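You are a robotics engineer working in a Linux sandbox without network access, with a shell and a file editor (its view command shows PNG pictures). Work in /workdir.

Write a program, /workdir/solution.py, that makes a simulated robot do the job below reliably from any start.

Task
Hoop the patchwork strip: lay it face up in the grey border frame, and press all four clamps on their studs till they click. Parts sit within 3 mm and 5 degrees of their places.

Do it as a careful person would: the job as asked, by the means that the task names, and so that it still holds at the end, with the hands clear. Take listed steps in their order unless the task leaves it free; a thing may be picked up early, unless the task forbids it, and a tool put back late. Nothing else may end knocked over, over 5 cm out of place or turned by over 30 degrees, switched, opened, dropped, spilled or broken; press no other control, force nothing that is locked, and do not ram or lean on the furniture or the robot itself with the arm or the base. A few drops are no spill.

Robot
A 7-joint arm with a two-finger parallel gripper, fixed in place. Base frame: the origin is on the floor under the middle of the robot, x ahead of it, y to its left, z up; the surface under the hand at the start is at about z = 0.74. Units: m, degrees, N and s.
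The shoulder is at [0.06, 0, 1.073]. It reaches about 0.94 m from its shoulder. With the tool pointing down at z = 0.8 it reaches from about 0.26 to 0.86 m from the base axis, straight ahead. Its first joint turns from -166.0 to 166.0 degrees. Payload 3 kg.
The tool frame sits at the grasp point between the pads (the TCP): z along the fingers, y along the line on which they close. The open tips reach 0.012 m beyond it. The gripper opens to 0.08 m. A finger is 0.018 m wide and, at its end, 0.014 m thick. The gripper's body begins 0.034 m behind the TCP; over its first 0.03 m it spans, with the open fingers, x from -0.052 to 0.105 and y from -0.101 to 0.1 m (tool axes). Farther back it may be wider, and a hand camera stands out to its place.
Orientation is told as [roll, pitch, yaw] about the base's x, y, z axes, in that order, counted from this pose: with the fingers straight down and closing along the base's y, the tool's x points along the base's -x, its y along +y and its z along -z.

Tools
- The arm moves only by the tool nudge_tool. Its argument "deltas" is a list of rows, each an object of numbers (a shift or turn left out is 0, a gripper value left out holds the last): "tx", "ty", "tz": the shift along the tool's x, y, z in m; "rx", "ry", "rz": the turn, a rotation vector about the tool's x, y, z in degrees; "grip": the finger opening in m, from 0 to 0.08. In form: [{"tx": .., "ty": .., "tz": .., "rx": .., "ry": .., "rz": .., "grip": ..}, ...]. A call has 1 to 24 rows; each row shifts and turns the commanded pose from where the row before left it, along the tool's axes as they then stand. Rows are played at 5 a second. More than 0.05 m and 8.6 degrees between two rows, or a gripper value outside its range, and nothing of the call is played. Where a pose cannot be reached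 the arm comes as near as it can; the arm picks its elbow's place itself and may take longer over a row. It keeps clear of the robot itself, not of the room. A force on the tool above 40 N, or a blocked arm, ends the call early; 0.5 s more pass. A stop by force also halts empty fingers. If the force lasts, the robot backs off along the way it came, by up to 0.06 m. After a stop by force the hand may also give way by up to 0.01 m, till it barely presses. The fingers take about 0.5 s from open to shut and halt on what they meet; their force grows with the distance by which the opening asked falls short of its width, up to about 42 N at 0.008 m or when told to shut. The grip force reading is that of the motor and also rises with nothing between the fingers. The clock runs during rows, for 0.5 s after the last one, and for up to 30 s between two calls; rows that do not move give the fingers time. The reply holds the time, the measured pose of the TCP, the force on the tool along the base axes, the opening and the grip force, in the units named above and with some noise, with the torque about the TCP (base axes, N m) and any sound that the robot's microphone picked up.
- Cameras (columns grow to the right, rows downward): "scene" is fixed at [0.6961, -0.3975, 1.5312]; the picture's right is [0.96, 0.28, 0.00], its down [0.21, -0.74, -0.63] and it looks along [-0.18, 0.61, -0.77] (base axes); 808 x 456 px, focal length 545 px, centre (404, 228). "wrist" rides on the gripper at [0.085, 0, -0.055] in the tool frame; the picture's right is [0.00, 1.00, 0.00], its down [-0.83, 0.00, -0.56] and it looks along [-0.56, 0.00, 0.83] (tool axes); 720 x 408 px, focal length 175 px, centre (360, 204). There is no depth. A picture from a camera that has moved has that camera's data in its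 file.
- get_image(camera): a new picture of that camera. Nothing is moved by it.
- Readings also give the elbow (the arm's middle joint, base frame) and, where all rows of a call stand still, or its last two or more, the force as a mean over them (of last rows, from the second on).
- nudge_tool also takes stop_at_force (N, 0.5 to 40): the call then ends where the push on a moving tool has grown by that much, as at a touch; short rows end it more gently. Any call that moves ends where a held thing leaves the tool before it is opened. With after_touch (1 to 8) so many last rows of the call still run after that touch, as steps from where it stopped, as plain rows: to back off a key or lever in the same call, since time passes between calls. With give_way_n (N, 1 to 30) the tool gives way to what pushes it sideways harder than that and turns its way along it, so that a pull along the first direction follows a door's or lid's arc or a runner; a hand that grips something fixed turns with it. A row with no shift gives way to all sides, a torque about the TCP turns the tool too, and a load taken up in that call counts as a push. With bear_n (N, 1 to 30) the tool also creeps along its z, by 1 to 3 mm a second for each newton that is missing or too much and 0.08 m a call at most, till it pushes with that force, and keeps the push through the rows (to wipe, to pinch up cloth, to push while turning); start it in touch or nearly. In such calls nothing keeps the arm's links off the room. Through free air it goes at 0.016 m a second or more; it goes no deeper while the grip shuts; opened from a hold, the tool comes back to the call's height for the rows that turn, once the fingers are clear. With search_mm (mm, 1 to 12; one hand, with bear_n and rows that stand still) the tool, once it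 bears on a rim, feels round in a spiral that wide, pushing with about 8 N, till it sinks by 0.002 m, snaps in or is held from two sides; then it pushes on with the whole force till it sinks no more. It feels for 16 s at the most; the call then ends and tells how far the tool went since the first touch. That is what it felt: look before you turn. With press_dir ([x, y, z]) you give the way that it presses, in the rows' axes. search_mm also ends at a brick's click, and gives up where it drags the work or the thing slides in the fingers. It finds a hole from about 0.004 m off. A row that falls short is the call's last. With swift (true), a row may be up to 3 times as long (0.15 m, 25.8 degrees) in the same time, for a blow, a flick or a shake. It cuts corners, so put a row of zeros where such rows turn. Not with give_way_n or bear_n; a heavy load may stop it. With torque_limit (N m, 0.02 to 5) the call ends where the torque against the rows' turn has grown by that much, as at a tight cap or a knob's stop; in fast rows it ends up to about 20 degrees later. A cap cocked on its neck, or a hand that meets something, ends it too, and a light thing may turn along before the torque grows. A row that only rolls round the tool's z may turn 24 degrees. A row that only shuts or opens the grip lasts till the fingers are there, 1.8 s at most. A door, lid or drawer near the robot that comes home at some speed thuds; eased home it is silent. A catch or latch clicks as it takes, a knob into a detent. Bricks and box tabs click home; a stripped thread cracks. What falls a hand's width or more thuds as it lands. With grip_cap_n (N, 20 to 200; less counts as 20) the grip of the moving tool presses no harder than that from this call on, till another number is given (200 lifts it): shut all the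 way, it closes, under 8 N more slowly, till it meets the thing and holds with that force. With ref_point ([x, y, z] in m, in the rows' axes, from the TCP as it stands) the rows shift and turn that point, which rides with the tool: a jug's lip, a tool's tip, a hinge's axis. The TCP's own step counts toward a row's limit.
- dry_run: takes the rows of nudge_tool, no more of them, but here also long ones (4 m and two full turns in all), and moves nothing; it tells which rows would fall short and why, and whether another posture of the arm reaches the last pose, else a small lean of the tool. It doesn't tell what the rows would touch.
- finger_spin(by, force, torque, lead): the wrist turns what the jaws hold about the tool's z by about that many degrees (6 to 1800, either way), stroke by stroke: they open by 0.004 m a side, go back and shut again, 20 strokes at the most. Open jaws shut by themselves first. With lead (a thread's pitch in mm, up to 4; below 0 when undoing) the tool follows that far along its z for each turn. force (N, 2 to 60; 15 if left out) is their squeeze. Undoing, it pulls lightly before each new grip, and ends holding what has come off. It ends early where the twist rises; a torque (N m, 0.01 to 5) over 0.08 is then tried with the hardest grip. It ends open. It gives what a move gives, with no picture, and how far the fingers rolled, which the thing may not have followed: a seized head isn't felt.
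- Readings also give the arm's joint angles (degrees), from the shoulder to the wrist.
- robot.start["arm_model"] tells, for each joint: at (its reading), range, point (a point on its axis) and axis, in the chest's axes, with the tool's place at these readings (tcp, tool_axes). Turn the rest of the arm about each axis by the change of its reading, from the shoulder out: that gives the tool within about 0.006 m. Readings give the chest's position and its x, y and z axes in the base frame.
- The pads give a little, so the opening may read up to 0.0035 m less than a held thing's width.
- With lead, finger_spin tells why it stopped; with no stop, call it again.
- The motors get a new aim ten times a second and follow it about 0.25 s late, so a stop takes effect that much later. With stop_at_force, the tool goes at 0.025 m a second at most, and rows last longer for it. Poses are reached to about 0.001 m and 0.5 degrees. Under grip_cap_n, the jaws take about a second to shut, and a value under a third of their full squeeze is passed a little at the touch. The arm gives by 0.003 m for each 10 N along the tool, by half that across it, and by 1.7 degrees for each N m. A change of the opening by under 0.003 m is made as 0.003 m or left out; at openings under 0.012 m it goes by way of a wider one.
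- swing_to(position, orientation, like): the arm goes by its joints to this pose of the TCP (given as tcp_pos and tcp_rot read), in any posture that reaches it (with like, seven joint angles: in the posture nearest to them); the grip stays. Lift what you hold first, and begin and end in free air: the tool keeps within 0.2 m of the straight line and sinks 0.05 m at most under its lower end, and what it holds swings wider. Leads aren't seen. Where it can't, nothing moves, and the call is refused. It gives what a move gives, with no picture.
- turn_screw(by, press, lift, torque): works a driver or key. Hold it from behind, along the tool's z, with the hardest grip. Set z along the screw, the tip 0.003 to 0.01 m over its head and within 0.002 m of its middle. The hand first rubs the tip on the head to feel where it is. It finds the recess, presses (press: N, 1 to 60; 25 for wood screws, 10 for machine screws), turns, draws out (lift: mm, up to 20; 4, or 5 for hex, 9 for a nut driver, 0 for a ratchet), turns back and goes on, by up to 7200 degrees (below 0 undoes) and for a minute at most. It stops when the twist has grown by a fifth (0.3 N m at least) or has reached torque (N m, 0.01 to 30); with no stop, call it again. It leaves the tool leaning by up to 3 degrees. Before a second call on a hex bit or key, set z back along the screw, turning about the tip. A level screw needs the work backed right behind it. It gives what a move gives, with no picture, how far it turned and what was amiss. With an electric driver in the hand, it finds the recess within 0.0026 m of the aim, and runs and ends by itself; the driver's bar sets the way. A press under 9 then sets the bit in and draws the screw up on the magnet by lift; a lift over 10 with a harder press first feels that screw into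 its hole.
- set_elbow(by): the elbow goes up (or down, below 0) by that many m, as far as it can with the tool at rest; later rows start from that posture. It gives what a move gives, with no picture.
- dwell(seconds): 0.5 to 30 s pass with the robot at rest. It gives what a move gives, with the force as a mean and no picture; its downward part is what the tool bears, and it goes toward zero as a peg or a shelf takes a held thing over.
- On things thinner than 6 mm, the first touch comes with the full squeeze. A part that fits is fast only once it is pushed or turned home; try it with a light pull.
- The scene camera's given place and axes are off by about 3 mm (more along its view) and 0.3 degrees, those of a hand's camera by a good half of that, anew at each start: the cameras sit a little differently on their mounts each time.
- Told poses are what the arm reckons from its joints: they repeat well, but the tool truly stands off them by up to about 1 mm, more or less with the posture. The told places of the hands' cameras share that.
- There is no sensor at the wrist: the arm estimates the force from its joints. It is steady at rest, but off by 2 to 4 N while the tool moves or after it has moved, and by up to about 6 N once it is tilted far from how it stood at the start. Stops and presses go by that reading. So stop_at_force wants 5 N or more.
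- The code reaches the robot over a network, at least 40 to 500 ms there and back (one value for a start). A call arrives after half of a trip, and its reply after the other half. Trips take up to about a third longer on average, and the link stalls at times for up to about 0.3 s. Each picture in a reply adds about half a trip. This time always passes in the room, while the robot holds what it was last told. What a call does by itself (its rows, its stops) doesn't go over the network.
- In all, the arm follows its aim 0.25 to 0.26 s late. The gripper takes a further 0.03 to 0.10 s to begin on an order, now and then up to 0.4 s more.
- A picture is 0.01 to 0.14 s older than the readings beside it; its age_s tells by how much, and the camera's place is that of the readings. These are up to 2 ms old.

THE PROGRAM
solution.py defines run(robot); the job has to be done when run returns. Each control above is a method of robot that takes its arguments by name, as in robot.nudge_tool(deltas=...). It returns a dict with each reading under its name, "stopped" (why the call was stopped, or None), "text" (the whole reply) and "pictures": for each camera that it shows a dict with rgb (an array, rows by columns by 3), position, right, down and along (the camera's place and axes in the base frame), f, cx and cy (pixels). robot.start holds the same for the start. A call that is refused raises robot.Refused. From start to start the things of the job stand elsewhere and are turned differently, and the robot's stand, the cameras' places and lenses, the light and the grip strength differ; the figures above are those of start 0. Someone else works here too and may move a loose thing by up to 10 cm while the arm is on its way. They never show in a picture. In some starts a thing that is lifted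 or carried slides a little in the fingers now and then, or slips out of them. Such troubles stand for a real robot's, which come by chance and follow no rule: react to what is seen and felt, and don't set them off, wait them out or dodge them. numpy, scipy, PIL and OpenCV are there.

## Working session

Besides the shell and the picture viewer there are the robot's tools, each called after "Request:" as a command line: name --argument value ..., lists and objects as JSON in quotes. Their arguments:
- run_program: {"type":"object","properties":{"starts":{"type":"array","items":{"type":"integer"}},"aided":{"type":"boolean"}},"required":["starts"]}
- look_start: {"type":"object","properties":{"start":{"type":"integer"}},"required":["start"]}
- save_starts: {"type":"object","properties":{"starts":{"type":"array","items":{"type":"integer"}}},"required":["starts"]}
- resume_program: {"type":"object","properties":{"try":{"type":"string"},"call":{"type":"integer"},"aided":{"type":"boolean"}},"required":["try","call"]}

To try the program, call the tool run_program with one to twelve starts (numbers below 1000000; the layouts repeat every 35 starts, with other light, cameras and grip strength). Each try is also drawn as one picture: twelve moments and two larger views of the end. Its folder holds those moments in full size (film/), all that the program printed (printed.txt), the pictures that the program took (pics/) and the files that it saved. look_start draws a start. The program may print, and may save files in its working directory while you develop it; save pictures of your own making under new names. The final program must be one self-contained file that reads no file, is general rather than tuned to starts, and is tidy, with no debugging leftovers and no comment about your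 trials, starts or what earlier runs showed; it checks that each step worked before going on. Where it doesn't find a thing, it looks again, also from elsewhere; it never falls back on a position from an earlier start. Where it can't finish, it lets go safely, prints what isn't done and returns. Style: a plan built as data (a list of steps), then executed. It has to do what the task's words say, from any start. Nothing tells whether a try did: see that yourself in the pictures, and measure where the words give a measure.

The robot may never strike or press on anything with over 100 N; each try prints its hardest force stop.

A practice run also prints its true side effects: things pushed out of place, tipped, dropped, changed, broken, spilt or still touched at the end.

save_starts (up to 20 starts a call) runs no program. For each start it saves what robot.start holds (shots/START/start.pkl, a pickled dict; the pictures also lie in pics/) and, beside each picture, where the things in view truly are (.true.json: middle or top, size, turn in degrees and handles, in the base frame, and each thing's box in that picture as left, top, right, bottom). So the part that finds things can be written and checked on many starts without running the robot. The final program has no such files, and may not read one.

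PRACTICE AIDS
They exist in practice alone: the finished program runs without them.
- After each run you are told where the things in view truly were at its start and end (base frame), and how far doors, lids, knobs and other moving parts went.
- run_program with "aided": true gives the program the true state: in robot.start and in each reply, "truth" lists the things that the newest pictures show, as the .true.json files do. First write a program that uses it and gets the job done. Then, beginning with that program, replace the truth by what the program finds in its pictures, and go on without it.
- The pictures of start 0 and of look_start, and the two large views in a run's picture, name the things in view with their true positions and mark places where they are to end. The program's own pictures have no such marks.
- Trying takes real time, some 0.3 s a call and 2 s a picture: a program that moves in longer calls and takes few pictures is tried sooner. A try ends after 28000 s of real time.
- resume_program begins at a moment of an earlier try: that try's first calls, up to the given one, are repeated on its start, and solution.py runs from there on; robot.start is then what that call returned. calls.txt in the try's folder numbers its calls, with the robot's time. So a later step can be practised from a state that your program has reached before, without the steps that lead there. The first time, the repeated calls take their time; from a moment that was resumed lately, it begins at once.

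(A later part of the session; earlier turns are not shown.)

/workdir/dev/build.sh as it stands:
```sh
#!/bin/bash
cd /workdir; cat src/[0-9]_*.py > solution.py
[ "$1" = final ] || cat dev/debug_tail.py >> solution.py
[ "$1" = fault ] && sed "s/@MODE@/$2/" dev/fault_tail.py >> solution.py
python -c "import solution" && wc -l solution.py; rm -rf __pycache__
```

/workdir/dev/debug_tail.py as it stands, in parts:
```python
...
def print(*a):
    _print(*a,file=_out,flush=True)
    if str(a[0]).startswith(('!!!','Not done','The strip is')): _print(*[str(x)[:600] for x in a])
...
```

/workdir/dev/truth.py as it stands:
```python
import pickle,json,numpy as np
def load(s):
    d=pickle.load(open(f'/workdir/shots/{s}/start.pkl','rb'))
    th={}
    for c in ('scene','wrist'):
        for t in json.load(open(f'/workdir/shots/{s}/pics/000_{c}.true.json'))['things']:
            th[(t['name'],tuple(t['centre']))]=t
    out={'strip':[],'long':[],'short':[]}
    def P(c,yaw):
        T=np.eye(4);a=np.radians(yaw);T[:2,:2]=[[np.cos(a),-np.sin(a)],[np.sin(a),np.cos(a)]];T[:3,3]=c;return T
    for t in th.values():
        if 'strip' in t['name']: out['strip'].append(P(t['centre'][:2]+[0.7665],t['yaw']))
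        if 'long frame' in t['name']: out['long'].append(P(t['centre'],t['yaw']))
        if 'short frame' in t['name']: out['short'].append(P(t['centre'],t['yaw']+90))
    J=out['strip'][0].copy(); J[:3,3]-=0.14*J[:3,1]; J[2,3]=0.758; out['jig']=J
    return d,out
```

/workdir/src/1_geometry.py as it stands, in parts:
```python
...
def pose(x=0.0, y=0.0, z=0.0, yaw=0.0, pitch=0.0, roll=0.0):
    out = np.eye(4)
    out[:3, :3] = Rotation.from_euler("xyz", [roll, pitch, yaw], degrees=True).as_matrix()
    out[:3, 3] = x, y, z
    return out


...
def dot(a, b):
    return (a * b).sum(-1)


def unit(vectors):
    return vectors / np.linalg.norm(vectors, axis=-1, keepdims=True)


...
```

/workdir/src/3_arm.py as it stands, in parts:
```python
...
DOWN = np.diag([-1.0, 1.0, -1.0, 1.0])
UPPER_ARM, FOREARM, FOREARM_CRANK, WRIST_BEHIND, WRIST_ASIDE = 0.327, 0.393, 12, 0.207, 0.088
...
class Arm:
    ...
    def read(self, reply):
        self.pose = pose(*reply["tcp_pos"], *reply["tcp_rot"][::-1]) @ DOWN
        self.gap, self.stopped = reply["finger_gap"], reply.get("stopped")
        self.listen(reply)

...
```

```bash
cd /workdir; ls runs | tail -20; cat runs/027_start53/log.txt | tail -80; cat dev/t9.py; cat dev/fault_tail.py; cat dev/debug_tail.py
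```

```text
020_start37
020_start38
020_start40
020_start41
020_start43
021_start36
022_start36
022_start38
022_start40
023_start38
024_start36
025_start11
025_start38
025_start40
025_start55
026_start11
027_start11
027_start37
027_start40
027_start53
   pic50 measure/locate/examine/judged short clamp (497.9,-340.3,756.0) y-106.4 t6.7 sup 0.39 moved [-1.2, -2.3, 3.4, 10.5, -13.2, 1.8]
   pic50 measure/locate/examine/judged short clamp (495.5,-349.9,757.4) y-111.1 t30.8 sup 0.37 moved [3.3, -0.0, 3.6, -2.3, 6.9, 3.2]
   pic50 measure/locate/examine/judged short clamp (497.8,-340.4,756.3) y74.2 t4.6 sup 0.43 moved [1.0, 1.3, 3.4, -1.9, 14.4, 2.4]
   pic50 measure/locate/examine/judged short clamp (502.1,-340.5,754.3) y-118.9 t3.4 sup 0.49 moved [-3.0, 1.6, 1.4, -5.9, -18.4, 2.3]
   MEASURED short clamp on its side (235.8,-112.5,-3.7) y151.9 t2.4
   grasp c0.0 room6.0 off0 z3.0 lean0 sl0 w14/26 stretch 0.489
639.8 hover/travel/move/follow n4  [0.5028, -0.35, 0.8139] [0.2, -2.5, 62.3] e[0.5, -0.9, 0.6]/0.1 F[0.0, -1.2, 0.2] g0.0259/0.0 
641.7 bring/pick/lower/follow n21 [8] [0.5025, -0.3495, 0.7948] [0.2, -2.4, 62.3] e[0.0, -0.3, 36.5]/0.1 F[1.7, 0.3, 3.9] g0.0259/0.4 TOUCH5
!!!!! 641.7 the fingers met something on the way to the short clamp on its side
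press on the right short clamp: the fingers met something on the way to the short clamp on its side
644.0 recover/rise/move/follow n7  [0.5022, -0.3492, 0.8345] [0.2, -2.4, 62.3] e[-0.3, -0.0, -0.3]/0.1 F[1.6, -0.6, -0.8] g0.0259/0.0 
   grasp c0.0 room6.0 off0 z3.0 lean0 sl0 w14/26 stretch 0.489
645.6 hover/travel/move/follow n3  [0.5022, -0.3494, 0.8132] [0.2, -2.5, 62.3] e[-0.1, -0.3, -0.1]/0.1 F[0.3, -1.7, 1.8] g0.0259/0.1 
   pic51 search short clamp 0.82(501.2,-338.1,747.0) y70.3 t0.0 0.51(500.6,-327.0,747.0) y148.8 t0.0
   pic51 search short clamp on its side 0.74(501.9,-347.5,751.0) y51.5 t0.0 0.46(511.1,-337.5,751.0) y-26.5 t0.0
   pic51 measure/locate/examine/judged short clamp on its side (503.9,-348.4,750.9) y57.7 t0.1 sup 0.73 moved [0.5, -2.2, -0.1, -0.1, 0.1, 6.2]
   pic51 search short clamp on its side 0.75(496.2,-356.5,760.0) y51.1 t0.0
   pic51 search short clamp on its side 0.76(494.4,-360.8,766.0) y-126.5 t0.0
   pic51 search short clamp on its side 0.74(493.3,-362.8,769.0) y53.9 t0.0
   pic51 search short clamp on its side 0.74(489.3,-363.1,776.0) y76.2 t0.0
   pic51 measure/locate/examine/judged short clamp on its side (501.8,-351.8,755.4) y58.1 t4.8 sup 0.72 moved [-0.0, -3.6, 0.3, 8.5, -0.8, 4.9]
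   pic51 measure/locate/examine/judged short clamp on its side (501.8,-351.8,755.4) y58.0 t4.8 sup 0.71 moved [-0.0, -3.5, 0.3, 8.2, -0.8, 5.6]
   pic51 measure/locate/examine/judged short clamp on its side (501.7,-352.0,755.7) y58.1 t5.0 sup 0.73 moved [-0.2, -3.6, 0.3, 9.3, -1.3, 4.2]
   pic51 measure/locate/examine/judged short clamp on its side (502.0,-351.5,755.0) y58.1 t4.6 sup 0.71 moved [0.1, -3.6, 0.2, 8.4, -0.9, 5.4]
   pic51 measure/locate/examine/judged short clamp on its side (502.0,-351.5,755.0) y58.1 t4.6 sup 0.72 moved [0.2, -1.6, 0.6, 1.8, -1.8, 3.1]
   pic51 search short clamp 0.82(503.1,-339.0,747.0) y62.0 t0.0 0.53(510.7,-333.4,747.0) y-37.9 t0.0
   pic51 measure/locate/examine/judged short clamp (505.7,-337.6,747.2) y58.0 t0.1 sup 0.40 moved [2.5, -1.7, 0.2, -0.1, 0.1, -4.0]
   pic51 search short clamp 0.83(499.0,-346.9,756.0) y62.8 t0.0
   pic51 search short clamp 0.83(495.5,-353.5,762.0) y62.3 t0.0 0.47(493.4,-340.5,762.0) y151.4 t0.0
   pic51 search short clamp 0.83(494.5,-355.7,765.0) y61.9 t0.0
   pic51 search short clamp 0.80(492.4,-361.5,772.0) y-113.7 t0.0
   pic51 measure/locate/examine/judged short clamp (499.5,-339.5,751.5) y71.0 t10.0 sup 0.43 moved [0.8, 1.9, 2.5, -7.0, 11.2, 0.4]
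   pic51 measure/locate/examine/judged short clamp (499.0,-340.4,752.7) y-109.1 t9.5 sup 0.46 moved [0.1, -0.3, 2.8, 5.7, -6.9, 0.1]
   pic51 measure/locate/examine/judged short clamp (501.9,-344.0,754.5) y58.6 t8.9 sup 0.51 moved [2.2, -1.6, 3.2, 11.2, 19.8, -3.3]
   pic51 measure/locate/examine/judged short clamp (498.9,-341.2,753.6) y70.4 t9.3 sup 0.45 moved [0.6, 1.6, 3.0, -2.9, 10.6, 0.7]
   pic51 measure/locate/examine/judged short clamp (503.0,-342.1,752.0) y58.3 t8.2 sup 0.52 moved [0.3, -1.2, 2.3, -2.7, 3.9, -1.8]
   MEASURED short clamp on its side (235.3,-110.9,-7.1) y147.4 t0.1
   grasp c0.0 room5.9 off0 z3.0 lean0 sl0 w14/26 stretch 0.489
650.5 hover/travel/move/follow n4  [0.5036, -0.3483, 0.8098] [-0.1, 0.1, 57.8] e[-0.3, 0.1, -0.1]/0.1 F[0.6, -2.2, 1.9] g0.0259/0.1 
652.5 bring/pick/lower/follow n22 [8] [0.5042, -0.3488, 0.7943] [0.0, 0.1, 57.8] e[0.3, -0.4, 39.4]/0.1 F[0.0, -1.6, 2.0] g0.0259/0.0 TOUCH5
!!!!! 652.5 the fingers met something on the way to the short clamp on its side
press on the right short clamp: the fingers met something on the way to the short clamp on its side
654.7 recover/rise/move/follow n7  [0.5039, -0.3484, 0.8345] [-0.1, 0.1, 57.8] e[-0.0, 0.0, 0.2]/0.1 F[0.6, -0.7, -0.7] g0.0259/0.1 
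   grasp c0.0 room5.9 off0 z3.0 lean0 sl0 w14/26 stretch 0.489
656.3 hover/travel/move/follow n3  [0.5037, -0.3487, 0.8103] [-0.1, 0.1, 57.8] e[-0.2, -0.3, 0.4]/0.1 F[0.4, -1.2, 2.4] g0.0259/0.1 
   pic52 search short clamp 0.82(501.8,-339.7,747.0) y65.6 t0.0
   pic52 search short clamp on its side 0.72(496.1,-344.8,751.0) y76.6 t0.0 0.47(511.5,-340.1,751.0) y145.5 t0.0
   pic52 measure/locate/examine/judged short clamp on its side (494.4,-343.4,751.0) y69.5 t0.1 sup 0.64 moved [0.9, 2.0, -0.0, 0.1, 0.1, -7.1]
   pic52 search short clamp on its side 0.75(493.0,-354.4,760.0) y-103.7 t0.0
   pic52 search short clamp on its side 0.72(490.7,-357.6,766.0) y-105.8 t0.0
   pic52 search short clamp on its side 0.73(489.9,-359.0,769.0) y-106.0 t0.0
   pic52 search short clamp on its side 0.74(489.7,-360.5,776.0) y72.5 t0.0
   pic52 measure/locate/examine/judged short clamp on its side (493.7,-345.4,757.3) y68.8 t18.2 sup 0.68 moved [2.8, 3.7, 1.9, -8.3, 10.8, -5.8]
   pic52 measure/locate/examine/judged short clamp on its side (492.6,-348.2,756.9) y-110.9 t6.8 sup 0.66 moved [0.1, -3.5, 0.9, 10.1, 0.9, -2.9]
   pic52 measure/locate/examine/judged short clamp on its side (492.7,-347.9,756.7) y-110.9 t7.1 sup 0.66 moved [-0.1, -3.4, 0.8, 10.9, 0.9, -4.5]
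   pic52 measure/locate/examine/judged short clamp on its side (494.1,-345.0,756.7) y-111.8 t18.0 sup 0.48 moved [-2.8, -2.1, 2.2, 3.7, -10.5, -5.0]
   pic52 measure/locate/examine/judged short clamp on its side (494.1,-344.8,756.5) y-111.7 t17.8 sup 0.49 moved [-2.8, -2.1, 2.3, 3.7, -10.7, -5.2]
   pic52 search short clamp 0.82(501.8,-339.6,747.0) y65.6 t0.0 0.51(502.2,-328.5,747.0) y-36.3 t0.0
   pic52 measure/locate/examine/judged short clamp (502.7,-336.1,747.3) y66.6 t0.1 sup 0.30 moved [3.6, 0.6, 0.3, -0.0, 0.1, 1.0]
   pic52 search short clamp 0.81(497.3,-349.7,756.0) y-115.7 t0.0 0.50(509.5,-343.6,756.0) y-28.1 t0.0
   pic52 search short clamp 0.84(495.5,-353.9,762.0) y-122.0 t0.0 0.47(505.2,-353.1,762.0) y130.7 t0.0
   pic52 search short clamp 0.84(494.4,-355.8,765.0) y61.8 t0.0 0.51(485.6,-372.6,765.0) y63.1 t0.0
   pic52 search short clamp 0.77(492.3,-360.5,772.0) y62.1 t0.0
   pic52 measure/locate/examine/judged short clamp (502.5,-344.4,757.6) y-122.6 t8.6 sup 0.40 moved [-3.3, 2.7, 4.8, -10.5, -9.5, -2.8]
   pic52 measure/locate/examine/judged short clamp (500.8,-339.3,749.7) y68.2 t9.7 sup 0.50 moved [0.2, 0.9, 2.4, -5.9, 7.6, -1.2]
   pic52 measure/locate/examine/judged short clamp (504.2,-342.3,750.7) y54.0 t10.5 sup 0.48 moved [0.4, -0.5, 2.0, 5.2, 7.4, -1.2]
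   pic52 measure/locate/examine/judged short clamp (504.5,-341.8,749.9) y53.6 t10.2 sup 0.50 moved [0.4, 0.0, 2.0, 3.6, 7.5, 0.4]
   pic52 measure/locate/examine/judged short clamp (497.9,-345.7,752.4) y65.6 t10.6 sup 0.43 moved [-0.8, 0.9, 0.9, 0.3, 0.2, 1.9]
   MEASURED short clamp on its side (232.2,-121.2,-0.7) y158.5 t18.2
   grasp c0.0 room5.9 off0 z3.0 lean0 sl0 w14/26 stretch 0.471
661.5 hover/travel/move/follow n5  [0.4945, -0.3446, 0.8164] [1.4, 18.3, 68.9] e[0.3, -0.3, 0.3]/0.2 F[-0.1, -2.9, -0.4] g0.0259/0.1 
663.8 bring/pick/lower/follow n22 [8] [0.4942, -0.3451, 0.7954] [1.4, 18.3, 68.8] e[-0.0, -0.8, 34.3]/0.2 F[2.8, -2.2, -0.1] g0.0259/0.1 TOUCH7
!!!!! 663.8 the fingers met something on the way to the short clamp on its side
press on the right short clamp: the fingers met something on the way to the short clamp on its side
===== see that all clamps hold
666.0 recover/rise/move/follow n7  [0.494, -0.3444, 0.835] [1.5, 18.3, 68.8] e[-0.2, -0.1, -0.4]/0.2 F[3.1, -2.6, -0.8] g0.0259/0.1 
===== take the hand away
669.3 withdraw/rise/move/follow n12  [0.4937, -0.3442, 0.9348] [1.5, 18.4, 68.8] e[-0.5, 0.1, -0.6]/0.3 F[1.3, -1.3, -0.7] g0.0259/0.2 
!!! clicks 3 pops 0 searches 0 smooth 2 aside 7 drag 0 tip-press 0 turned 1
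Not done: press on the right short clamp
# offline check of turn_over: spots and ways in all layouts
exec(open('/workdir/dev/lib.py').read())
from truth import load
class R: pass
for s in range(35):
    d,o=load(s); out=''
    for model in (LONG,LONG.shapes[1],SHORT,SHORT.shapes[1]):
      for yaw in (0,180):
        r=R(); r.start=d; job=Job(r); arm=job.arm; J=job.jig=job.frame=o['jig']
        job.loose=[Part(m,T) for m,k in((LONG,'long'),(SHORT,'short')) for T in o[k]]
        worst=[1,99,1,0]
        def move(*targets,pace=0):
            P=np.array(arm.path(targets,0.01)); p=arm.posture(P)
            if len(targets)>1 or pace==0: worst[0]=min(worst[0],job.room(P,job.obstacles()))
            worst[1]=min(worst[1],p.bend.min()); worst[2]=min(worst[2],p.stretch.min()); worst[3]=max(worst[3],p.stretch.max()); arm.aim=arm.pose=targets[-1]
        def lower(z,*a,**k): arm.aim=arm.pose=at_height(arm.aim,z+(0.003 if job.held else 0))
        def grip(o,f=0): arm.gap=o if o else want[0]
        want=[0]; hv=job.hover
        def hover(part,g): want[0]=g.width-MM; return hv(part,g)
        job.hover=hover; arm.move,arm.lower,arm.grip=move,lower,grip; job.view=lambda:0; job.measure_held=lambda v:0
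        g=grasps(model)[0]; arm.aim=arm.pose=J@pose(0,0.03,0.035,yaw)@g.hold; arm.gap=g.width; job.held=Held(model,g.hold,g.width)
        if not arm.reaches(arm.pose): continue
        try: job.turn_over(); out+=f' {worst[0]*1e3:.0f}/{worst[1]:.0f}/{worst[2]*100:.0f}-{worst[3]*100:.0f}'
        except Trouble as e: out+=' NONE'
    print(s,out)

# ======== practice only: deliberate drops ========
_lu=Job.line_up; _F={}
MODE='@MODE@'
def _line_up(self,seat):
    if 'rng' not in _F: _F['rng']=np.random.default_rng(int(np.asarray(self.robot.start['pictures']['scene']['rgb'],np.int64).sum()))
    rng=_F['rng']; key=seat.tobytes(); strip=self.held.model is STRIP
    if key not in _F:
        _F[key]=1
        if (strip and MODE in('strip','all')) or (not strip and MODE in('clamps','all') and rng.random()<0.8):
            way=self.arm.path([self.carrying(self.seating_pose(seat))],3*MM)
            k=1+int(len(way)*(0.6+0.4*rng.random() if strip else 0.45+0.55*rng.random()))
            end=way[min(k,len(way))-1]
            if strip: end=end@twists([rng.normal()*.004,0,0,0,rng.normal()*3,rng.normal()*1.5])[0]
            self.arm.move(end)
            self.arm.grip(self.held.width+0.012)
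            raise Trouble('INJECTED drop of '+self.held.model.name+' at '+_d(np.linalg.inv(self.jig)@self.arm.pose))
    return _lu(self,seat)
Job.line_up=_line_up
if MODE=='strip': PLAN[2:-1]=[]
_run2=run
def run(robot):
    _F.clear(); _run2(robot)
if MODE=='flip':
    def _line_up2(self,seat):
        key=seat.tobytes()
        if self.held.model is STRIP or key in _F: return _lu(self,seat)
        if 'rng' not in _F: _F['rng']=np.random.default_rng(int(np.asarray(self.robot.start['pictures']['scene']['rgb'],np.int64).sum()))
        _F[key]=1; model=self.held.model; roll=_F['rng'].choice([180,90,-90]); new=model if roll==180 else model.shapes[1]
        first,second=end_grasp(model),end_grasp(new)
        standing=pose(z=model.box.half[0]-model.box.half[2],pitch=-90); turned=standing@pose(roll=roll)
        part=self.set_aside(first.hold,standing@first.hold,turned@second.hold)
        self.take(part,first); self.put_down(part.pose@standing); self.take(Part(new,part.pose@turned),second); self.set_aside()
        raise Trouble(f'INJECTED roll {roll} of {model.name}')
    Job.line_up=_line_up2


# ======== DEV ONLY ========
import pickle as _pk, time as _tm, traceback as _tb, sys as _sys
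import builtins
_out=None; _print=builtins.print
def print(*a):
    _print(*a,file=_out,flush=True)
    if str(a[0]).startswith(('!!!','Not done','The strip is')): _print(*[str(x)[:600] for x in a])
_T={'t':0,'n':-1,'robot':None,'log':[]}
def _d(T): return f'({T[0,3]*1e3:.1f},{T[1,3]*1e3:.1f},{T[2,3]*1e3:.1f}) y{yaw_of(T):.1f} t{tilt_of(T):.1f}'
def _caller():
    f=_sys._getframe(2); n=[]
    while f and f.f_code.co_name not in('carry_out','run'):
        if not f.f_code.co_name.startswith(('_','<')): n.append(f.f_code.co_name)
        f=f.f_back
    return '/'.join(n[::-1][-4:])
_play=Arm.play
def _p(self,rows,**o):
    r=self.robot.nudge_tool(deltas=rows,**o); self.read(r); _T['t']=r['time_s']
    ex=' | '.join(l for l in r['text'].split('\n') if l.startswith(('heard','stopped','the tool went')))
    ex=re.sub(r'stopped in row (\d+): the force on the tool changed.*',r'TOUCH\1',ex)
    e=step_between(self.aim,self.pose); ev=np.round((self.pose-self.aim)[:3,3]*1e3,1).tolist()
    print(f"{r['time_s']:.1f} {_caller()} n{len(rows)} {[v for k,v in o.items() if k!='press_dir'] or ''} {r['tcp_pos']} {r['tcp_rot']} e{ev}/{np.linalg.norm(e[3:]):.1f} F{r['ft_force']} g{r['finger_gap']}/{r['finger_force']} {ex[:170]}")
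    if self.stopped: self.aim=self.pose
Arm.play=_p
_vi=View.__init__
def _v(self,picture,correction=0.0,blockers=()):
    _vi(self,picture,correction,blockers); _T['n']+=1; self.n=_T['n']
    _T['log'].append(dict(pic=picture,correction=correction,blockers=[tuple(b) for b in blockers],fits=[],who=_caller(),t=_T['t']))
View.__init__=_v
_fit=View.fit
def _f(self,model,prior,spread):
    r=_fit(self,model,prior,spread); nm=getattr(model,'name','frame')
    print(f'   pic{self.n} {_caller()} {nm} {_d(r.pose)} sup {r.support:.2f} moved {np.round(step_between(prior,r.pose)*[1e3,1e3,1e3,1,1,1],1).tolist()}')
    _T['log'][self.n]['fits'].append((nm,prior,spread,r.pose,r.support)); return r
View.fit=_f
_se=View.search
def _s(self,model,*a,**k):
    r=_se(self,model,*a,**k); print(f'   pic{self.n} search {getattr(model,"name","frame")}',' '.join(f'{s:.2f}{_d(p)}' for p,s in r[:3] if s>.45)); return r
View.search=_s
_bg=best_grasp
def best_grasp(arm,part,obstacles):
    g,room=_bg(arm,part,obstacles); model,part=part
    if g is not None:
        e=Rotation.from_matrix((g.hold@DOWN)[:3,:3]).as_euler('xyz',degrees=True); tip=placed(g.hold,np.array([[0,0,.012]]))[0]*1e3
        print(f'   grasp c{g.cost:.1f} room{room*1e3:.1f} off{tip[0]+tip[1]:.0f} z{tip[2]+model.box.half[2]*1e3:.1f} lean{e[1]:.0f} sl{e[0]:.0f} w{g.width*1e3:.0f}/{g.opening*1e3:.0f} stretch {arm.posture(part@g.hold)[0]:.3f}')
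    return g,room
_co=carry_out
def carry_out(job,step):
    print('=====',step.name); r=_co(job,step)
    if step.action is Job.find_jig: print('   errors',np.round(job.wrist_error*1e3,1),np.round(job.scene_error*1e3,1))
    return r
_ins=Job.inspect
def _i(self,model,seat):
    r=_ins(self,model,seat); q=min((step_between(self.frame@seat,t) for t in flips(r.pose)),key=lambda s:abs(s[5])); print('   INSPECT',r.model.name,np.round(q*[1e3,1e3,1e3,1,1,1],2).tolist()); return r
_me=Job.measure
def _m(self,e):
    r=_me(self,e); print('   MEASURED',r.model.name,_d(np.linalg.inv(self.jig)@r.pose)); return r
Job.measure=_m
Job.inspect=_i
_ph=Job.withdraw
def _w(self):
    _ph(self); print('!!! clicks',self.arm.clicks,'pops',self.arm.pops,'searches',_T.get('s',0),'smooth',_T.get('m',0),'aside',_T.get('a',0),'drag',_T.get('d',0),'tip-press',_T.get('p',0),'turned',_T.get('o',0))
PLAN[-1]=PLAN[-1]._replace(action=_w)
def _count(c,n,k):
    f=getattr(c,n)
    def _g(*a,**kw):
        _T[k]=_T.get(k,0)+1; return f(*a,**kw)
    setattr(c,n,_g)
for _a in ((Arm,'feel_for_fit','s'),(Job,'draw_in','m'),(Job,'push_in','m'),(Job,'set_aside','a'),(Job,'drag','d'),(Job,'press','p'),(Job,'turn_over','o')): _count(*_a)
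_Tr=Trouble.__init__
def _t(self,*a): _Tr(self,*a); print('!!!!!',_T['t'],*a)
Trouble.__init__=_t
_run=run
def run(robot):
    global _out
    _out=open('log.txt','w'); _T.update(n=-1,log=[],s=0,m=0,a=0,d=0,p=0,o=0)
    try: _run(robot)
    except Exception: print('!!!!! CRASH',_tb.format_exc())
    finally: _pk.dump(_T['log'],open('views.pkl','wb'))
```

```bash
cd /workdir; grep -n -B12 -A6 'did not get there' runs/027_start53/log.txt | grep -v 'search\|judged' | cut -c1-220 | head -70; sed -n 55,64p runs/027_start53/calls.txt | cut -c1-300; ls runs/027_start53
```

```text
79-101.6 set_aside/put_down/lower/follow n17 [6] [0.4951, -0.3554, 0.7537] [-0.1, 0.1, -119.3] e[0.3, -1.3, 3.3]/0.3 F[2.1, -0.7, 1.0] g0.0212/40.3 TOUCH16
80-103.1 set_aside/put_down/release/grip n2 [200] [0.495, -0.3554, 0.7537] [-0.1, 0.1, -119.3] e[0.2, -1.3, 0.0]/0.3 F[2.2, -0.7, 0.9] g0.0302/0.0 
81-105.3 release/rise/move/follow n7  [0.4952, -0.355, 0.7991] [-0.2, 0.0, -119.3] e[0.4, -0.9, 0.4]/0.3 F[1.5, -1.1, -1.0] g0.0302/0.0 
82-108.3 hover/travel/move/follow n10  [0.4669, -0.4048, 0.8129] [0.1, 48.0, -119.3] e[0.7, -1.3, -0.1]/0.3 F[1.9, 1.4, -0.9] g0.0302/0.0 
83-109.8 hover/travel/move/follow n3  [0.467, -0.4048, 0.8129] [0.1, 47.9, -119.3] e[0.8, -1.3, -0.1]/0.3 F[1.9, 1.4, -1.0] g0.0302/0.1 
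84-111.1 bring/take/hover/grip n2 [200] [0.467, -0.4048, 0.8129] [0.1, 47.9, -119.3] e[0.2, -1.0, -0.1]/0.3 F[1.9, 1.4, -0.9] g0.0342/0.1 
85-116.4 take/pick/lower/follow n22 [8] [0.4667, -0.4047, 0.7575] [0.2, 48.0, -119.3] e[-0.1, -0.9, -0.5]/0.2 F[0.7, -0.6, 1.9] g0.0342/0.0 
86-117.8 bring/take/pick/grip n2 [60] [0.4667, -0.4047, 0.7575] [0.2, 48.0, -119.2] e[-0.1, -0.9, -0.5]/0.3 F[0.6, -0.6, 2.0] g0.0212/41.1 
87-119.9 pick/rise/move/follow n6  [0.4667, -0.4046, 0.7956] [0.1, 47.9, -119.3] e[-0.1, -0.8, 0.1]/0.3 F[2.7, -1.0, -2.8] g0.0212/41.2 
88-   pic12 bring/take/pick/measure_held long clamp (496.3,-354.6,784.4) y-120.2 t0.4 sup 1.00 moved [0.6, 1.3, -0.6, -0.4, 0.2, -0.8]
89-124.2 put_down/travel/move/follow n18  [0.4927, -0.3586, 0.8759] [2.8, -21.8, -119.2] e[-7.3, -15.5, -20.2]/20.7 F[3.0, -1.3, -0.9] g0.0209/40.4 
90-125.3 put_down/travel/move/follow n6  [0.4929, -0.3584, 0.878] [2.6, -22.6, -118.8] e[-7.1, -15.3, -18.1]/19.9 F[0.6, -0.2, -1.1] g0.0209/40.7 
91:!!!!! 125.3 the arm did not get there
92:press on the far long clamp: the arm did not get there
93-127.2 recover/unfold/follow n5  [0.4923, -0.3583, 0.9779] [2.6, -22.7, -118.8] e[-0.3, -0.9, -0.4]/0.6 F[0.9, -2.5, -1.2] g0.0209/41.0 
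94-132.8 recover/rise/move/follow n3  [0.422, -0.2907, 0.9875] [-0.1, 0.0, 0.5] e[0.0, 0.1, -0.2]/0.4 F[1.8, -3.5, 0.1] g0.0209/40.8 
95-135.9 put_down/travel/move/follow n10  [0.5104, -0.298, 0.7969] [0.2, 47.7, 16.5] e[-0.4, 0.5, 0.6]/0.4 F[1.9, -1.4, -0.1] g0.0209/41.7 
96-140.1 set_aside/put_down/lower/follow n17 [6] [0.5117, -0.2973, 0.7575] [0.3, 48.0, 16.5] e[0.9, 1.2, 2.2]/0.3 F[1.3, -2.5, 1.7] g0.0209/41.1 TOUCH16
97-141.5 set_aside/put_down/release/grip n2 [200] [0.5117, -0.2973, 0.7575] [0.2, 48.0, 16.5] e[0.9, 1.2, 0.0]/0.4 F[1.4, -2.4, 1.0] g0.0299/0.0 
98-143.8 release/rise/move/follow n7  [0.5116, -0.2967, 0.8022] [0.2, 48.0, 16.5] e[0.8, 1.8, -0.3]/0.4 F[1.4, -2.6, -0.7] g0.0299/0.2 
--
234-313.7 bring/take/hover/grip n2 [200] [0.5037, -0.3361, 0.8132] [-0.3, 47.8, 60.0] e[-0.5, 0.6, 0.2]/0.3 F[1.4, -1.9, -0.4] g0.0335/0.1 
235-319.0 take/pick/lower/follow n22 [8] [0.5041, -0.3364, 0.7583] [-0.3, 47.8, 60.0] e[-0.1, 0.3, 0.3]/0.3 F[1.9, -1.1, 2.1] g0.0335/0.0 
236-320.4 bring/take/pick/grip n2 [60] [0.5041, -0.3365, 0.7583] [-0.3, 47.8, 60.0] e[-0.1, 0.2, 0.3]/0.3 F[2.0, -1.1, 2.1] g0.0212/41.5 
237-322.5 pick/rise/move/follow n6  [0.5039, -0.3366, 0.796] [-0.3, 47.8, 60.0] e[-0.3, 0.1, -0.3]/0.3 F[3.0, -2.3, -2.8] g0.0212/41.2 
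238-   pic27 bring/take/pick/measure_held short clamp (495.0,-351.5,785.0) y58.7 t1.8 sup 1.00 moved [1.7, 0.4, 0.3, -0.1, -1.8, -1.5]
239-328.0 put_down/travel/move/follow n19  [0.4896, -0.362, 0.8164] [-1.9, -40.5, 61.5] e[-0.1, 0.2, -0.3]/0.3 F[-1.0, 0.1, -2.8] g0.0212/41.2 
240-331.7 bring/put_down/lower/follow n17 [6] [0.4898, -0.3625, 0.7791] [-1.9, -40.5, 61.6] e[0.1, -0.3, 3.4]/0.2 F[0.9, 0.3, 2.4] g0.0212/41.3 TOUCH14
241-333.2 bring/put_down/release/grip n2 [200] [0.4898, -0.3624, 0.7791] [-1.9, -40.5, 61.6] e[0.1, -0.2, 0.0]/0.2 F[0.9, 0.4, 2.2] g0.0302/0.1 
242-335.4 release/rise/move/follow n7  [0.4894, -0.3623, 0.8244] [-1.8, -40.5, 61.5] e[-0.3, -0.1, 0.3]/0.3 F[0.9, -0.5, -2.1] g0.0302/0.0 
243-340.9 hover/travel/move/follow n22  [0.6145, -0.1126, 0.8781] [0.2, -0.1, -41.1] e[1.1, -0.2, 0.1]/0.4 F[1.2, -1.9, 0.5] g0.0302/0.0 
244-344.2 hover/travel/move/follow n21  [0.5948, -0.1528, 0.8749] [0.6, -6.0, -119.5] e[94.5, 190.8, 40.0]/36.0 F[2.5, -0.3, -0.1] g0.0302/0.1 
245-345.3 hover/travel/move/follow n9  [0.5901, -0.1631, 0.8737] [0.5, -7.5, -119.4] e[89.8, 180.5, 38.8]/34.5 F[1.8, -0.1, -0.3] g0.0302/0.1 
246:!!!!! 345.3 the arm did not get there
247:press on the left short clamp: the arm did not get there
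248-347.1 recover/unfold/follow n5  [0.5891, -0.163, 0.9734] [0.5, -7.5, -119.4] e[-1.1, 1.3, -0.2]/0.6 F[2.4, -2.0, -1.8] g0.0302/0.1 
249-   grasp c1.0 room6.0 off0 z3.0 lean0 sl0 w42/54 stretch 0.402
250-356.0 hover/travel/move/follow n18  [0.5331, 0.0427, 0.8102] [0.4, -0.1, 122.2] e[1.1, 0.1, 0.2]/0.4 F[-0.4, -1.4, 1.6] g0.0302/0.1 
251-357.5 bring/approach/hover/grip n2 [200] [0.533, 0.0427, 0.8102] [0.4, -0.1, 122.2] e[0.8, -0.1, 0.2]/0.4 F[-0.3, -1.4, 1.6] g0.0544/0.2 
--
582-567.1 bring/take/hover/grip n2 [200] [0.5041, -0.3365, 0.8135] [0.1, 47.6, 60.2] e[-0.1, 0.2, 0.5]/0.5 F[0.7, -1.9, -0.4] g0.0338/0.1 
583-572.4 take/pick/lower/follow n22 [8] [0.5045, -0.337, 0.758] [0.1, 47.6, 60.2] e[0.3, -0.3, -0.0]/0.5 F[2.2, -1.8, 3.0] g0.0338/0.2 
584-573.9 bring/take/pick/grip n2 [60] [0.5045, -0.337, 0.758] [0.1, 47.6, 60.2] e[0.3, -0.3, -0.0]/0.5 F[2.0, -1.7, 3.0] g0.0212/40.8 
585-576.0 pick/rise/move/follow n6  [0.5039, -0.3366, 0.7962] [0.1, 47.6, 60.2] e[-0.3, 0.1, 0.2]/0.5 F[1.4, -3.0, -2.4] g0.0212/40.5 
586-   pic46 bring/take/pick/measure_held short clamp (494.4,-353.0,785.9) y59.5 t0.6 sup 1.00 moved [-0.2, 0.0, 0.7, 0.1, -0.6, -0.6]
587-581.5 put_down/travel/move/follow n19  [0.4898, -0.362, 0.8182] [-0.7, -42.1, 60.6] e[0.1, -0.2, 0.1]/0.4 F[1.1, 1.1, -1.4] g0.0209/40.6 
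588-585.3 bring/put_down/lower/follow n17 [6] [0.4902, -0.3615, 0.7804] [-0.8, -42.1, 60.7] e[0.5, 0.3, 3.3]/0.3 F[1.2, -0.6, 2.0] g0.0209/40.6 TOUCH15
589-586.6 bring/put_down/release/grip n2 [200] [0.4901, -0.3615, 0.7803] [-0.7, -42.1, 60.6] e[0.4, 0.3, -0.1]/0.4 F[1.3, -0.6, 1.6] g0.0299/0.0 
590-588.9 release/rise/move/follow n7  [0.4899, -0.3615, 0.8252] [-0.7, -42.1, 60.6] e[0.2, 0.3, -0.2]/0.4 F[2.2, -1.4, -2.8] g0.0299/0.0 
591-594.3 hover/travel/move/follow n22  [0.6139, -0.1124, 0.8793] [0.1, 0.1, -49.2] e[0.5, 0.0, 1.3]/0.2 F[2.1, -1.8, 0.7] g0.0299/0.1 
592-597.4 hover/travel/move/follow n20  [0.5946, -0.1523, 0.8752] [0.4, -6.2, -119.5] e[94.3, 191.3, 40.3]/35.8 F[2.7, 1.6, 1.8] g0.0299/0.1 
593-598.5 hover/travel/move/follow n9  [0.5898, -0.1624, 0.8747] [0.4, -7.5, -119.4] e[89.5, 181.2, 39.8]/34.5 F[1.8, -0.4, 0.9] g0.0299/0.1 
594:!!!!! 598.5 the arm did not get there
595:press on the right short clamp: the arm did not get there
596-600.4 recover/unfold/follow n5  [0.5885, -0.1622, 0.9741] [0.4, -7.6, -119.4] e[-1.4, 1.4, -0.5]/0.5 F[0.5, -1.7, -0.9] g0.0299/0.1 
598-   grasp c0.0 room6.0 off0 z3.0 lean0 sl0 w22/34 stretch 0.492
599-608.8 hover/travel/move/follow n12  [0.4948, -0.3659, 0.8097] [0.1, -0.1, 76.2] e[0.7, -0.7, -0.3]/0.2 F[1.4, 1.0, 0.8] g0.0299/0.0 
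600-610.0 bring/approach/hover/grip n2 [200] [0.4948, -0.3659, 0.8098] [0.0, -0.1, 76.2] e[0.6, -0.7, -0.2]/0.2 F[1.4, 1.0, 0.8] g0.0338/0.2 
55 116.4 s nudge_tool
56 117.8 s nudge_tool
57 119.9 s nudge_tool
58 120.3 s get_image
59 124.2 s nudge_tool
60 125.3 s nudge_tool
61 127.2 s nudge_tool
62 131.3 s swing_to
63 132.8 s nudge_tool
64 135.9 s nudge_tool
calls.txt
film
film.png
log.txt
pics
printed.txt
solution.py
views.pkl
```

```bash
cd /workdir; cp solution.py old/solution_fault027.py; cat > solution.py <<'EOF'
def run(robot):
    print(robot.start["text"][:1500])
    print(robot.start["joint angles"])
    print(robot.start.get("arm_model"))
    print(robot.dry_run(deltas=[{"ry":-5}]*4)["text"][:1200])
    print(robot.dry_run(deltas=[{"ry":5}]*4)["text"][:1200])
EOF
```

```text
(no output)
```

Request:
resume_program --try "027_start53" --call 59

```text
start 53: the program ran to its end; ended at 125 s after 2 calls; force stops 0; side effects: hoop long is still touched; picture: runs/028_start53/film.png
truly, at the start (base frame, m): patchwork strip middle [0.753, -0.113, 0.766], turned -90.0 degrees; long frame clamp middle [0.846, 0.075, 0.747], turned 83.0 degrees; long frame clamp middle [0.741, -0.31, 0.747], turned 70.0 degrees; short frame clamp middle [0.529, 0.041, 0.747], turned 137.0 degrees; short frame clamp middle [0.672, -0.264, 0.747], turned -95.0 degrees; thumb nut middle [0.58, -0.443, 0.762], turned -90.0 degrees; number ring middle [0.632, -0.443, 0.76], turned -90.0 degrees; border frame middle [0.613, -0.113, 0.758], turned -90.0 degrees; parts board middle [0.658, -0.443, 0.752], turned 0.0 degrees; tension spring middle [0.684, -0.443, 0.766], turned -90.0 degrees; spring cup middle [0.736, -0.443, 0.76], turned -90.0 degrees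; tensioner block middle [0.648, -0.583, 0.788], turned -90.0 degrees
truly, at the end (base frame, m): patchwork strip middle [0.612, -0.112, 0.756], turned -90.0 degrees; long frame clamp middle [0.846, 0.075, 0.747], turned 83.0 degrees; long frame clamp middle [0.497, -0.357, 0.816], turned -129.0 degrees; short frame clamp middle [0.529, 0.041, 0.747], turned 137.0 degrees; short frame clamp middle [0.672, -0.264, 0.747], turned -95.0 degrees; thumb nut middle [0.58, -0.443, 0.762], turned -90.0 degrees; number ring middle [0.632, -0.443, 0.76], turned -90.0 degrees; parts board middle [0.658, -0.443, 0.752], turned 0.0 degrees; tension spring middle [0.684, -0.443, 0.766], turned -90.0 degrees; spring cup middle [0.736, -0.443, 0.76], turned -90.0 degrees; tensioner block middle [0.648, -0.583, 0.788], turned -90.0 degrees; border frame middle [0.612, -0.112, 0.758], turned -90.0 degrees; rusty disc middle [0.758, -0.593, 0.742], turned -90.0 degrees; scrap tray middle [0.598, -0.733, 0.749], turned -90.0 degrees; spare disc holder middle [0.718, -0.723, 0.752], turned -90.0 degrees
time_s: 124.2
tcp_pos: [0.4925, -0.3586, 0.8758]
tcp_rot: [2.8, -21.8, -119.2]
ft_force: [3.0, -1.3, -0.9]
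moment: [-0.1, 0.23, -0.02]
finger_gap: 0.0209
finger_force: 41.2
joint angles: [127.1, -19.6, -163.3, 125.7, -46.0, 38.6, 118.6]
elbow: [0.188, -0.1299, 1.3439]
out of reach, approached as far as the arm can: row 13 (row 13: joint 3, 7 at its end (1 is at the shoulder); short by 0.004 m and 3.0 degrees)
joints allow a turn about the tool's z of: [0.0, -340.0]
chest position: [-0.0, 0.0001, 1.0729]
chest axes: [[1.0, 0.0001, 0.0], [-0.0001, 1.0, 0.0], [0.0, 0.0, 1.0]]
[127.1, -19.6, -163.3, 125.7, -46.0, 38.6, 118.6]
{'at': [34.92, -25.14, -72.32, 139.42, -30.85, 52.8, -16.24], 'range': [[-164.0, 164.0], [-99.0, 99.0], [-164.0, 164.0], [6.0, 174.0], [-164.0, 164.0], [-33.0, 179.0], [-209.0, 119.0]], 'point': [[0.06, 0.0, 0.0], [0.06, 0.0, 0.0], [-0.0501, -0.0769, 0.2861], [0.0135, -0.1283, 0.2967], [0.3373, -0.2653, 0.1216], [0.3373, -0.2653, 0.1216], [0.4219, -0.2899, 0.0147]], 'axis': [[0.0, 0.0, 1.0], [-0.5725, 0.8199, 0.0], [-0.3483, -0.2432, 0.9053], [0.5333, 0.7428, 0.4047], [0.766, -0.221, -0.6036], [0.2737, 0.9618, -0.0048], [-0.0001, -0.005, -1.0]], 'slides': [False, False, False, False, False, False, False], 'tcp': [0.4219, -0.2904, -0.0853], 'tool_axes': [[-1.0, -0.0062, 0.0001], [-0.0062, 1.0, -0.005], [-0.0001, -0.005, -1.0]]}
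would fall short: row 1, 2, 3, 4 (row 1: joint 3, 7 at its end (1 is at the shoulder); short by 0.001 m and 4.0 degrees; another posture of the arm reaches the last pose)
every row is in reach
```

```bash
cd /workdir; dev/build.sh final; cat dev/lib.py; cat > dev/t10.py <<'EOF'
exec(open('/workdir/dev/lib.py').read())
sh=np.array([0.06,0,1.0729])
def roll2(P):
    axis, ahead = P[..., :3, 2], -P[..., :3, 0]
    flange = P[..., :3, 3] - WRIST_BEHIND * axis - sh
    fore=flange; out=[]
    for i in range(3):
        outward = unit(fore - dot(fore, axis)[..., None] * axis)
        roll = np.degrees(np.arctan2(dot(np.cross(ahead, outward), axis), dot(outward, ahead)))
        wrist = flange - WRIST_ASIDE * outward
        stretch = np.linalg.norm(wrist, axis=-1)
        corner = np.arccos(np.clip((FOREARM ** 2 + stretch ** 2 - UPPER_ARM ** 2) / (2 * FOREARM * stretch), -1, 1))
        e=np.arcsin(wrist[..., 2] / stretch) - corner - np.radians(FOREARM_CRANK)
        fore=np.r_[unit(wrist[:2])*np.cos(e),np.sin(e)]
        out.append((round(float(roll),1),round(float(stretch),3),round(float(np.degrees(e)),1)))
    return out
for p,r in [([0.4925,-0.3586,0.8758],[2.8,-21.8,-119.2]),([0.4925,-0.3586,0.8758],[0,-42,-119.2]),([0.4667, -0.4046, 0.7956],[0.1, 47.9, -119.3]),([0.5901, -0.1631, 0.8737],[0.5, -7.5, -119.4]),([0.4898, -0.362, 0.8182],[-0.7, -42.1, 60.6])]:
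    print(roll2(pose(*p,*r[::-1])@DOWN))
EOF
python dev/t10.py
```

```text
1360 solution.py
import sys,time,pickle,glob; sys.path.insert(0,'/workdir/dev')
for f in sorted(glob.glob('/workdir/src/[0-9]_*.py')): exec(compile(open(f).read(),f,'exec'))
np.set_printoptions(precision=3,suppress=True,linewidth=200)
def tool(l): return pose(*l['tcp_pos'],*l['tcp_rot'][::-1])@np.diag([-1.,1,-1,1])
def desc(T): return f'({T[0,3]*1e3:.1f},{T[1,3]*1e3:.1f},{T[2,3]*1e3:.1f}) yaw {yaw_of(T):.2f} tilt {tilt_of(T):.2f}'
def overlay(pic,v,items,k=3,crop=None):
    im=cv2.resize(pic['rgb'][...,::-1].copy(),None,fx=k,fy=k,interpolation=cv2.INTER_CUBIC)
    m=cv2.resize(v.clear,None,fx=k,fy=k,interpolation=cv2.INTER_NEAREST)==0
    im[m]=im[m]*0.6+np.array([60,0,60])*0.4
    allp=[]
    for model,T in items:
        pts,n,f,h=v.edge_pixels(model,T,2)
        px=v.pixels(placed(T,pts)); allp.append(px)
        for p,q,hh in zip(px,f,h):
            cv2.circle(im,tuple(np.round((p+.5)*k-.5).astype(int)),1,(0,255,0) if np.linalg.norm(p-q)<.8 and hh>.05 else (0,0,255),-1)
    if crop is None and allp and len(np.vstack(allp)):
        a=np.vstack(allp); lo=np.maximum(a.min(0)-15,0)*k; hi=(a.max(0)+15)*k
        im=im[int(lo[1]):int(hi[1]),int(lo[0]):int(hi[0])]
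    return im
def montage(ims,cols=2,w=800,path='/workdir/dev/a.png'):
    ims=[cv2.resize(i,None,fx=min(w/i.shape[1],0.7*w/i.shape[0]),fy=min(w/i.shape[1],0.7*w/i.shape[0]),interpolation=cv2.INTER_AREA) for i in ims]
    rows=[]
    for i in range(0,len(ims),cols):
        h=max(a.shape[0] for a in ims[i:i+cols]); r=np.zeros((h,w*cols,3),np.uint8)
        for j,a in enumerate(ims[i:i+cols]): r[:a.shape[0],j*w:j*w+a.shape[1]]=a
        rows.append(r)
    cv2.imwrite(path,np.vstack(rows))
[(-87.7, 0.455, -57.9), (-120.5, 0.472, -54.3), (-112.5, 0.465, -55.4)]
[(-95.8, 0.467, -60.2), (-140.6, 0.497, -52.8), (-130.7, 0.486, -54.6)]
[(-60.8, 0.561, -57.7), (-29.7, 0.575, -53.3), (-34.5, 0.571, -54.1)]
[(-104.8, 0.471, -54.3), (-114.8, 0.473, -53.9), (-112.9, 0.472, -54.0)]
[(114.3, 0.522, -59.3), (148.0, 0.539, -54.5), (142.3, 0.534, -55.5)]
```

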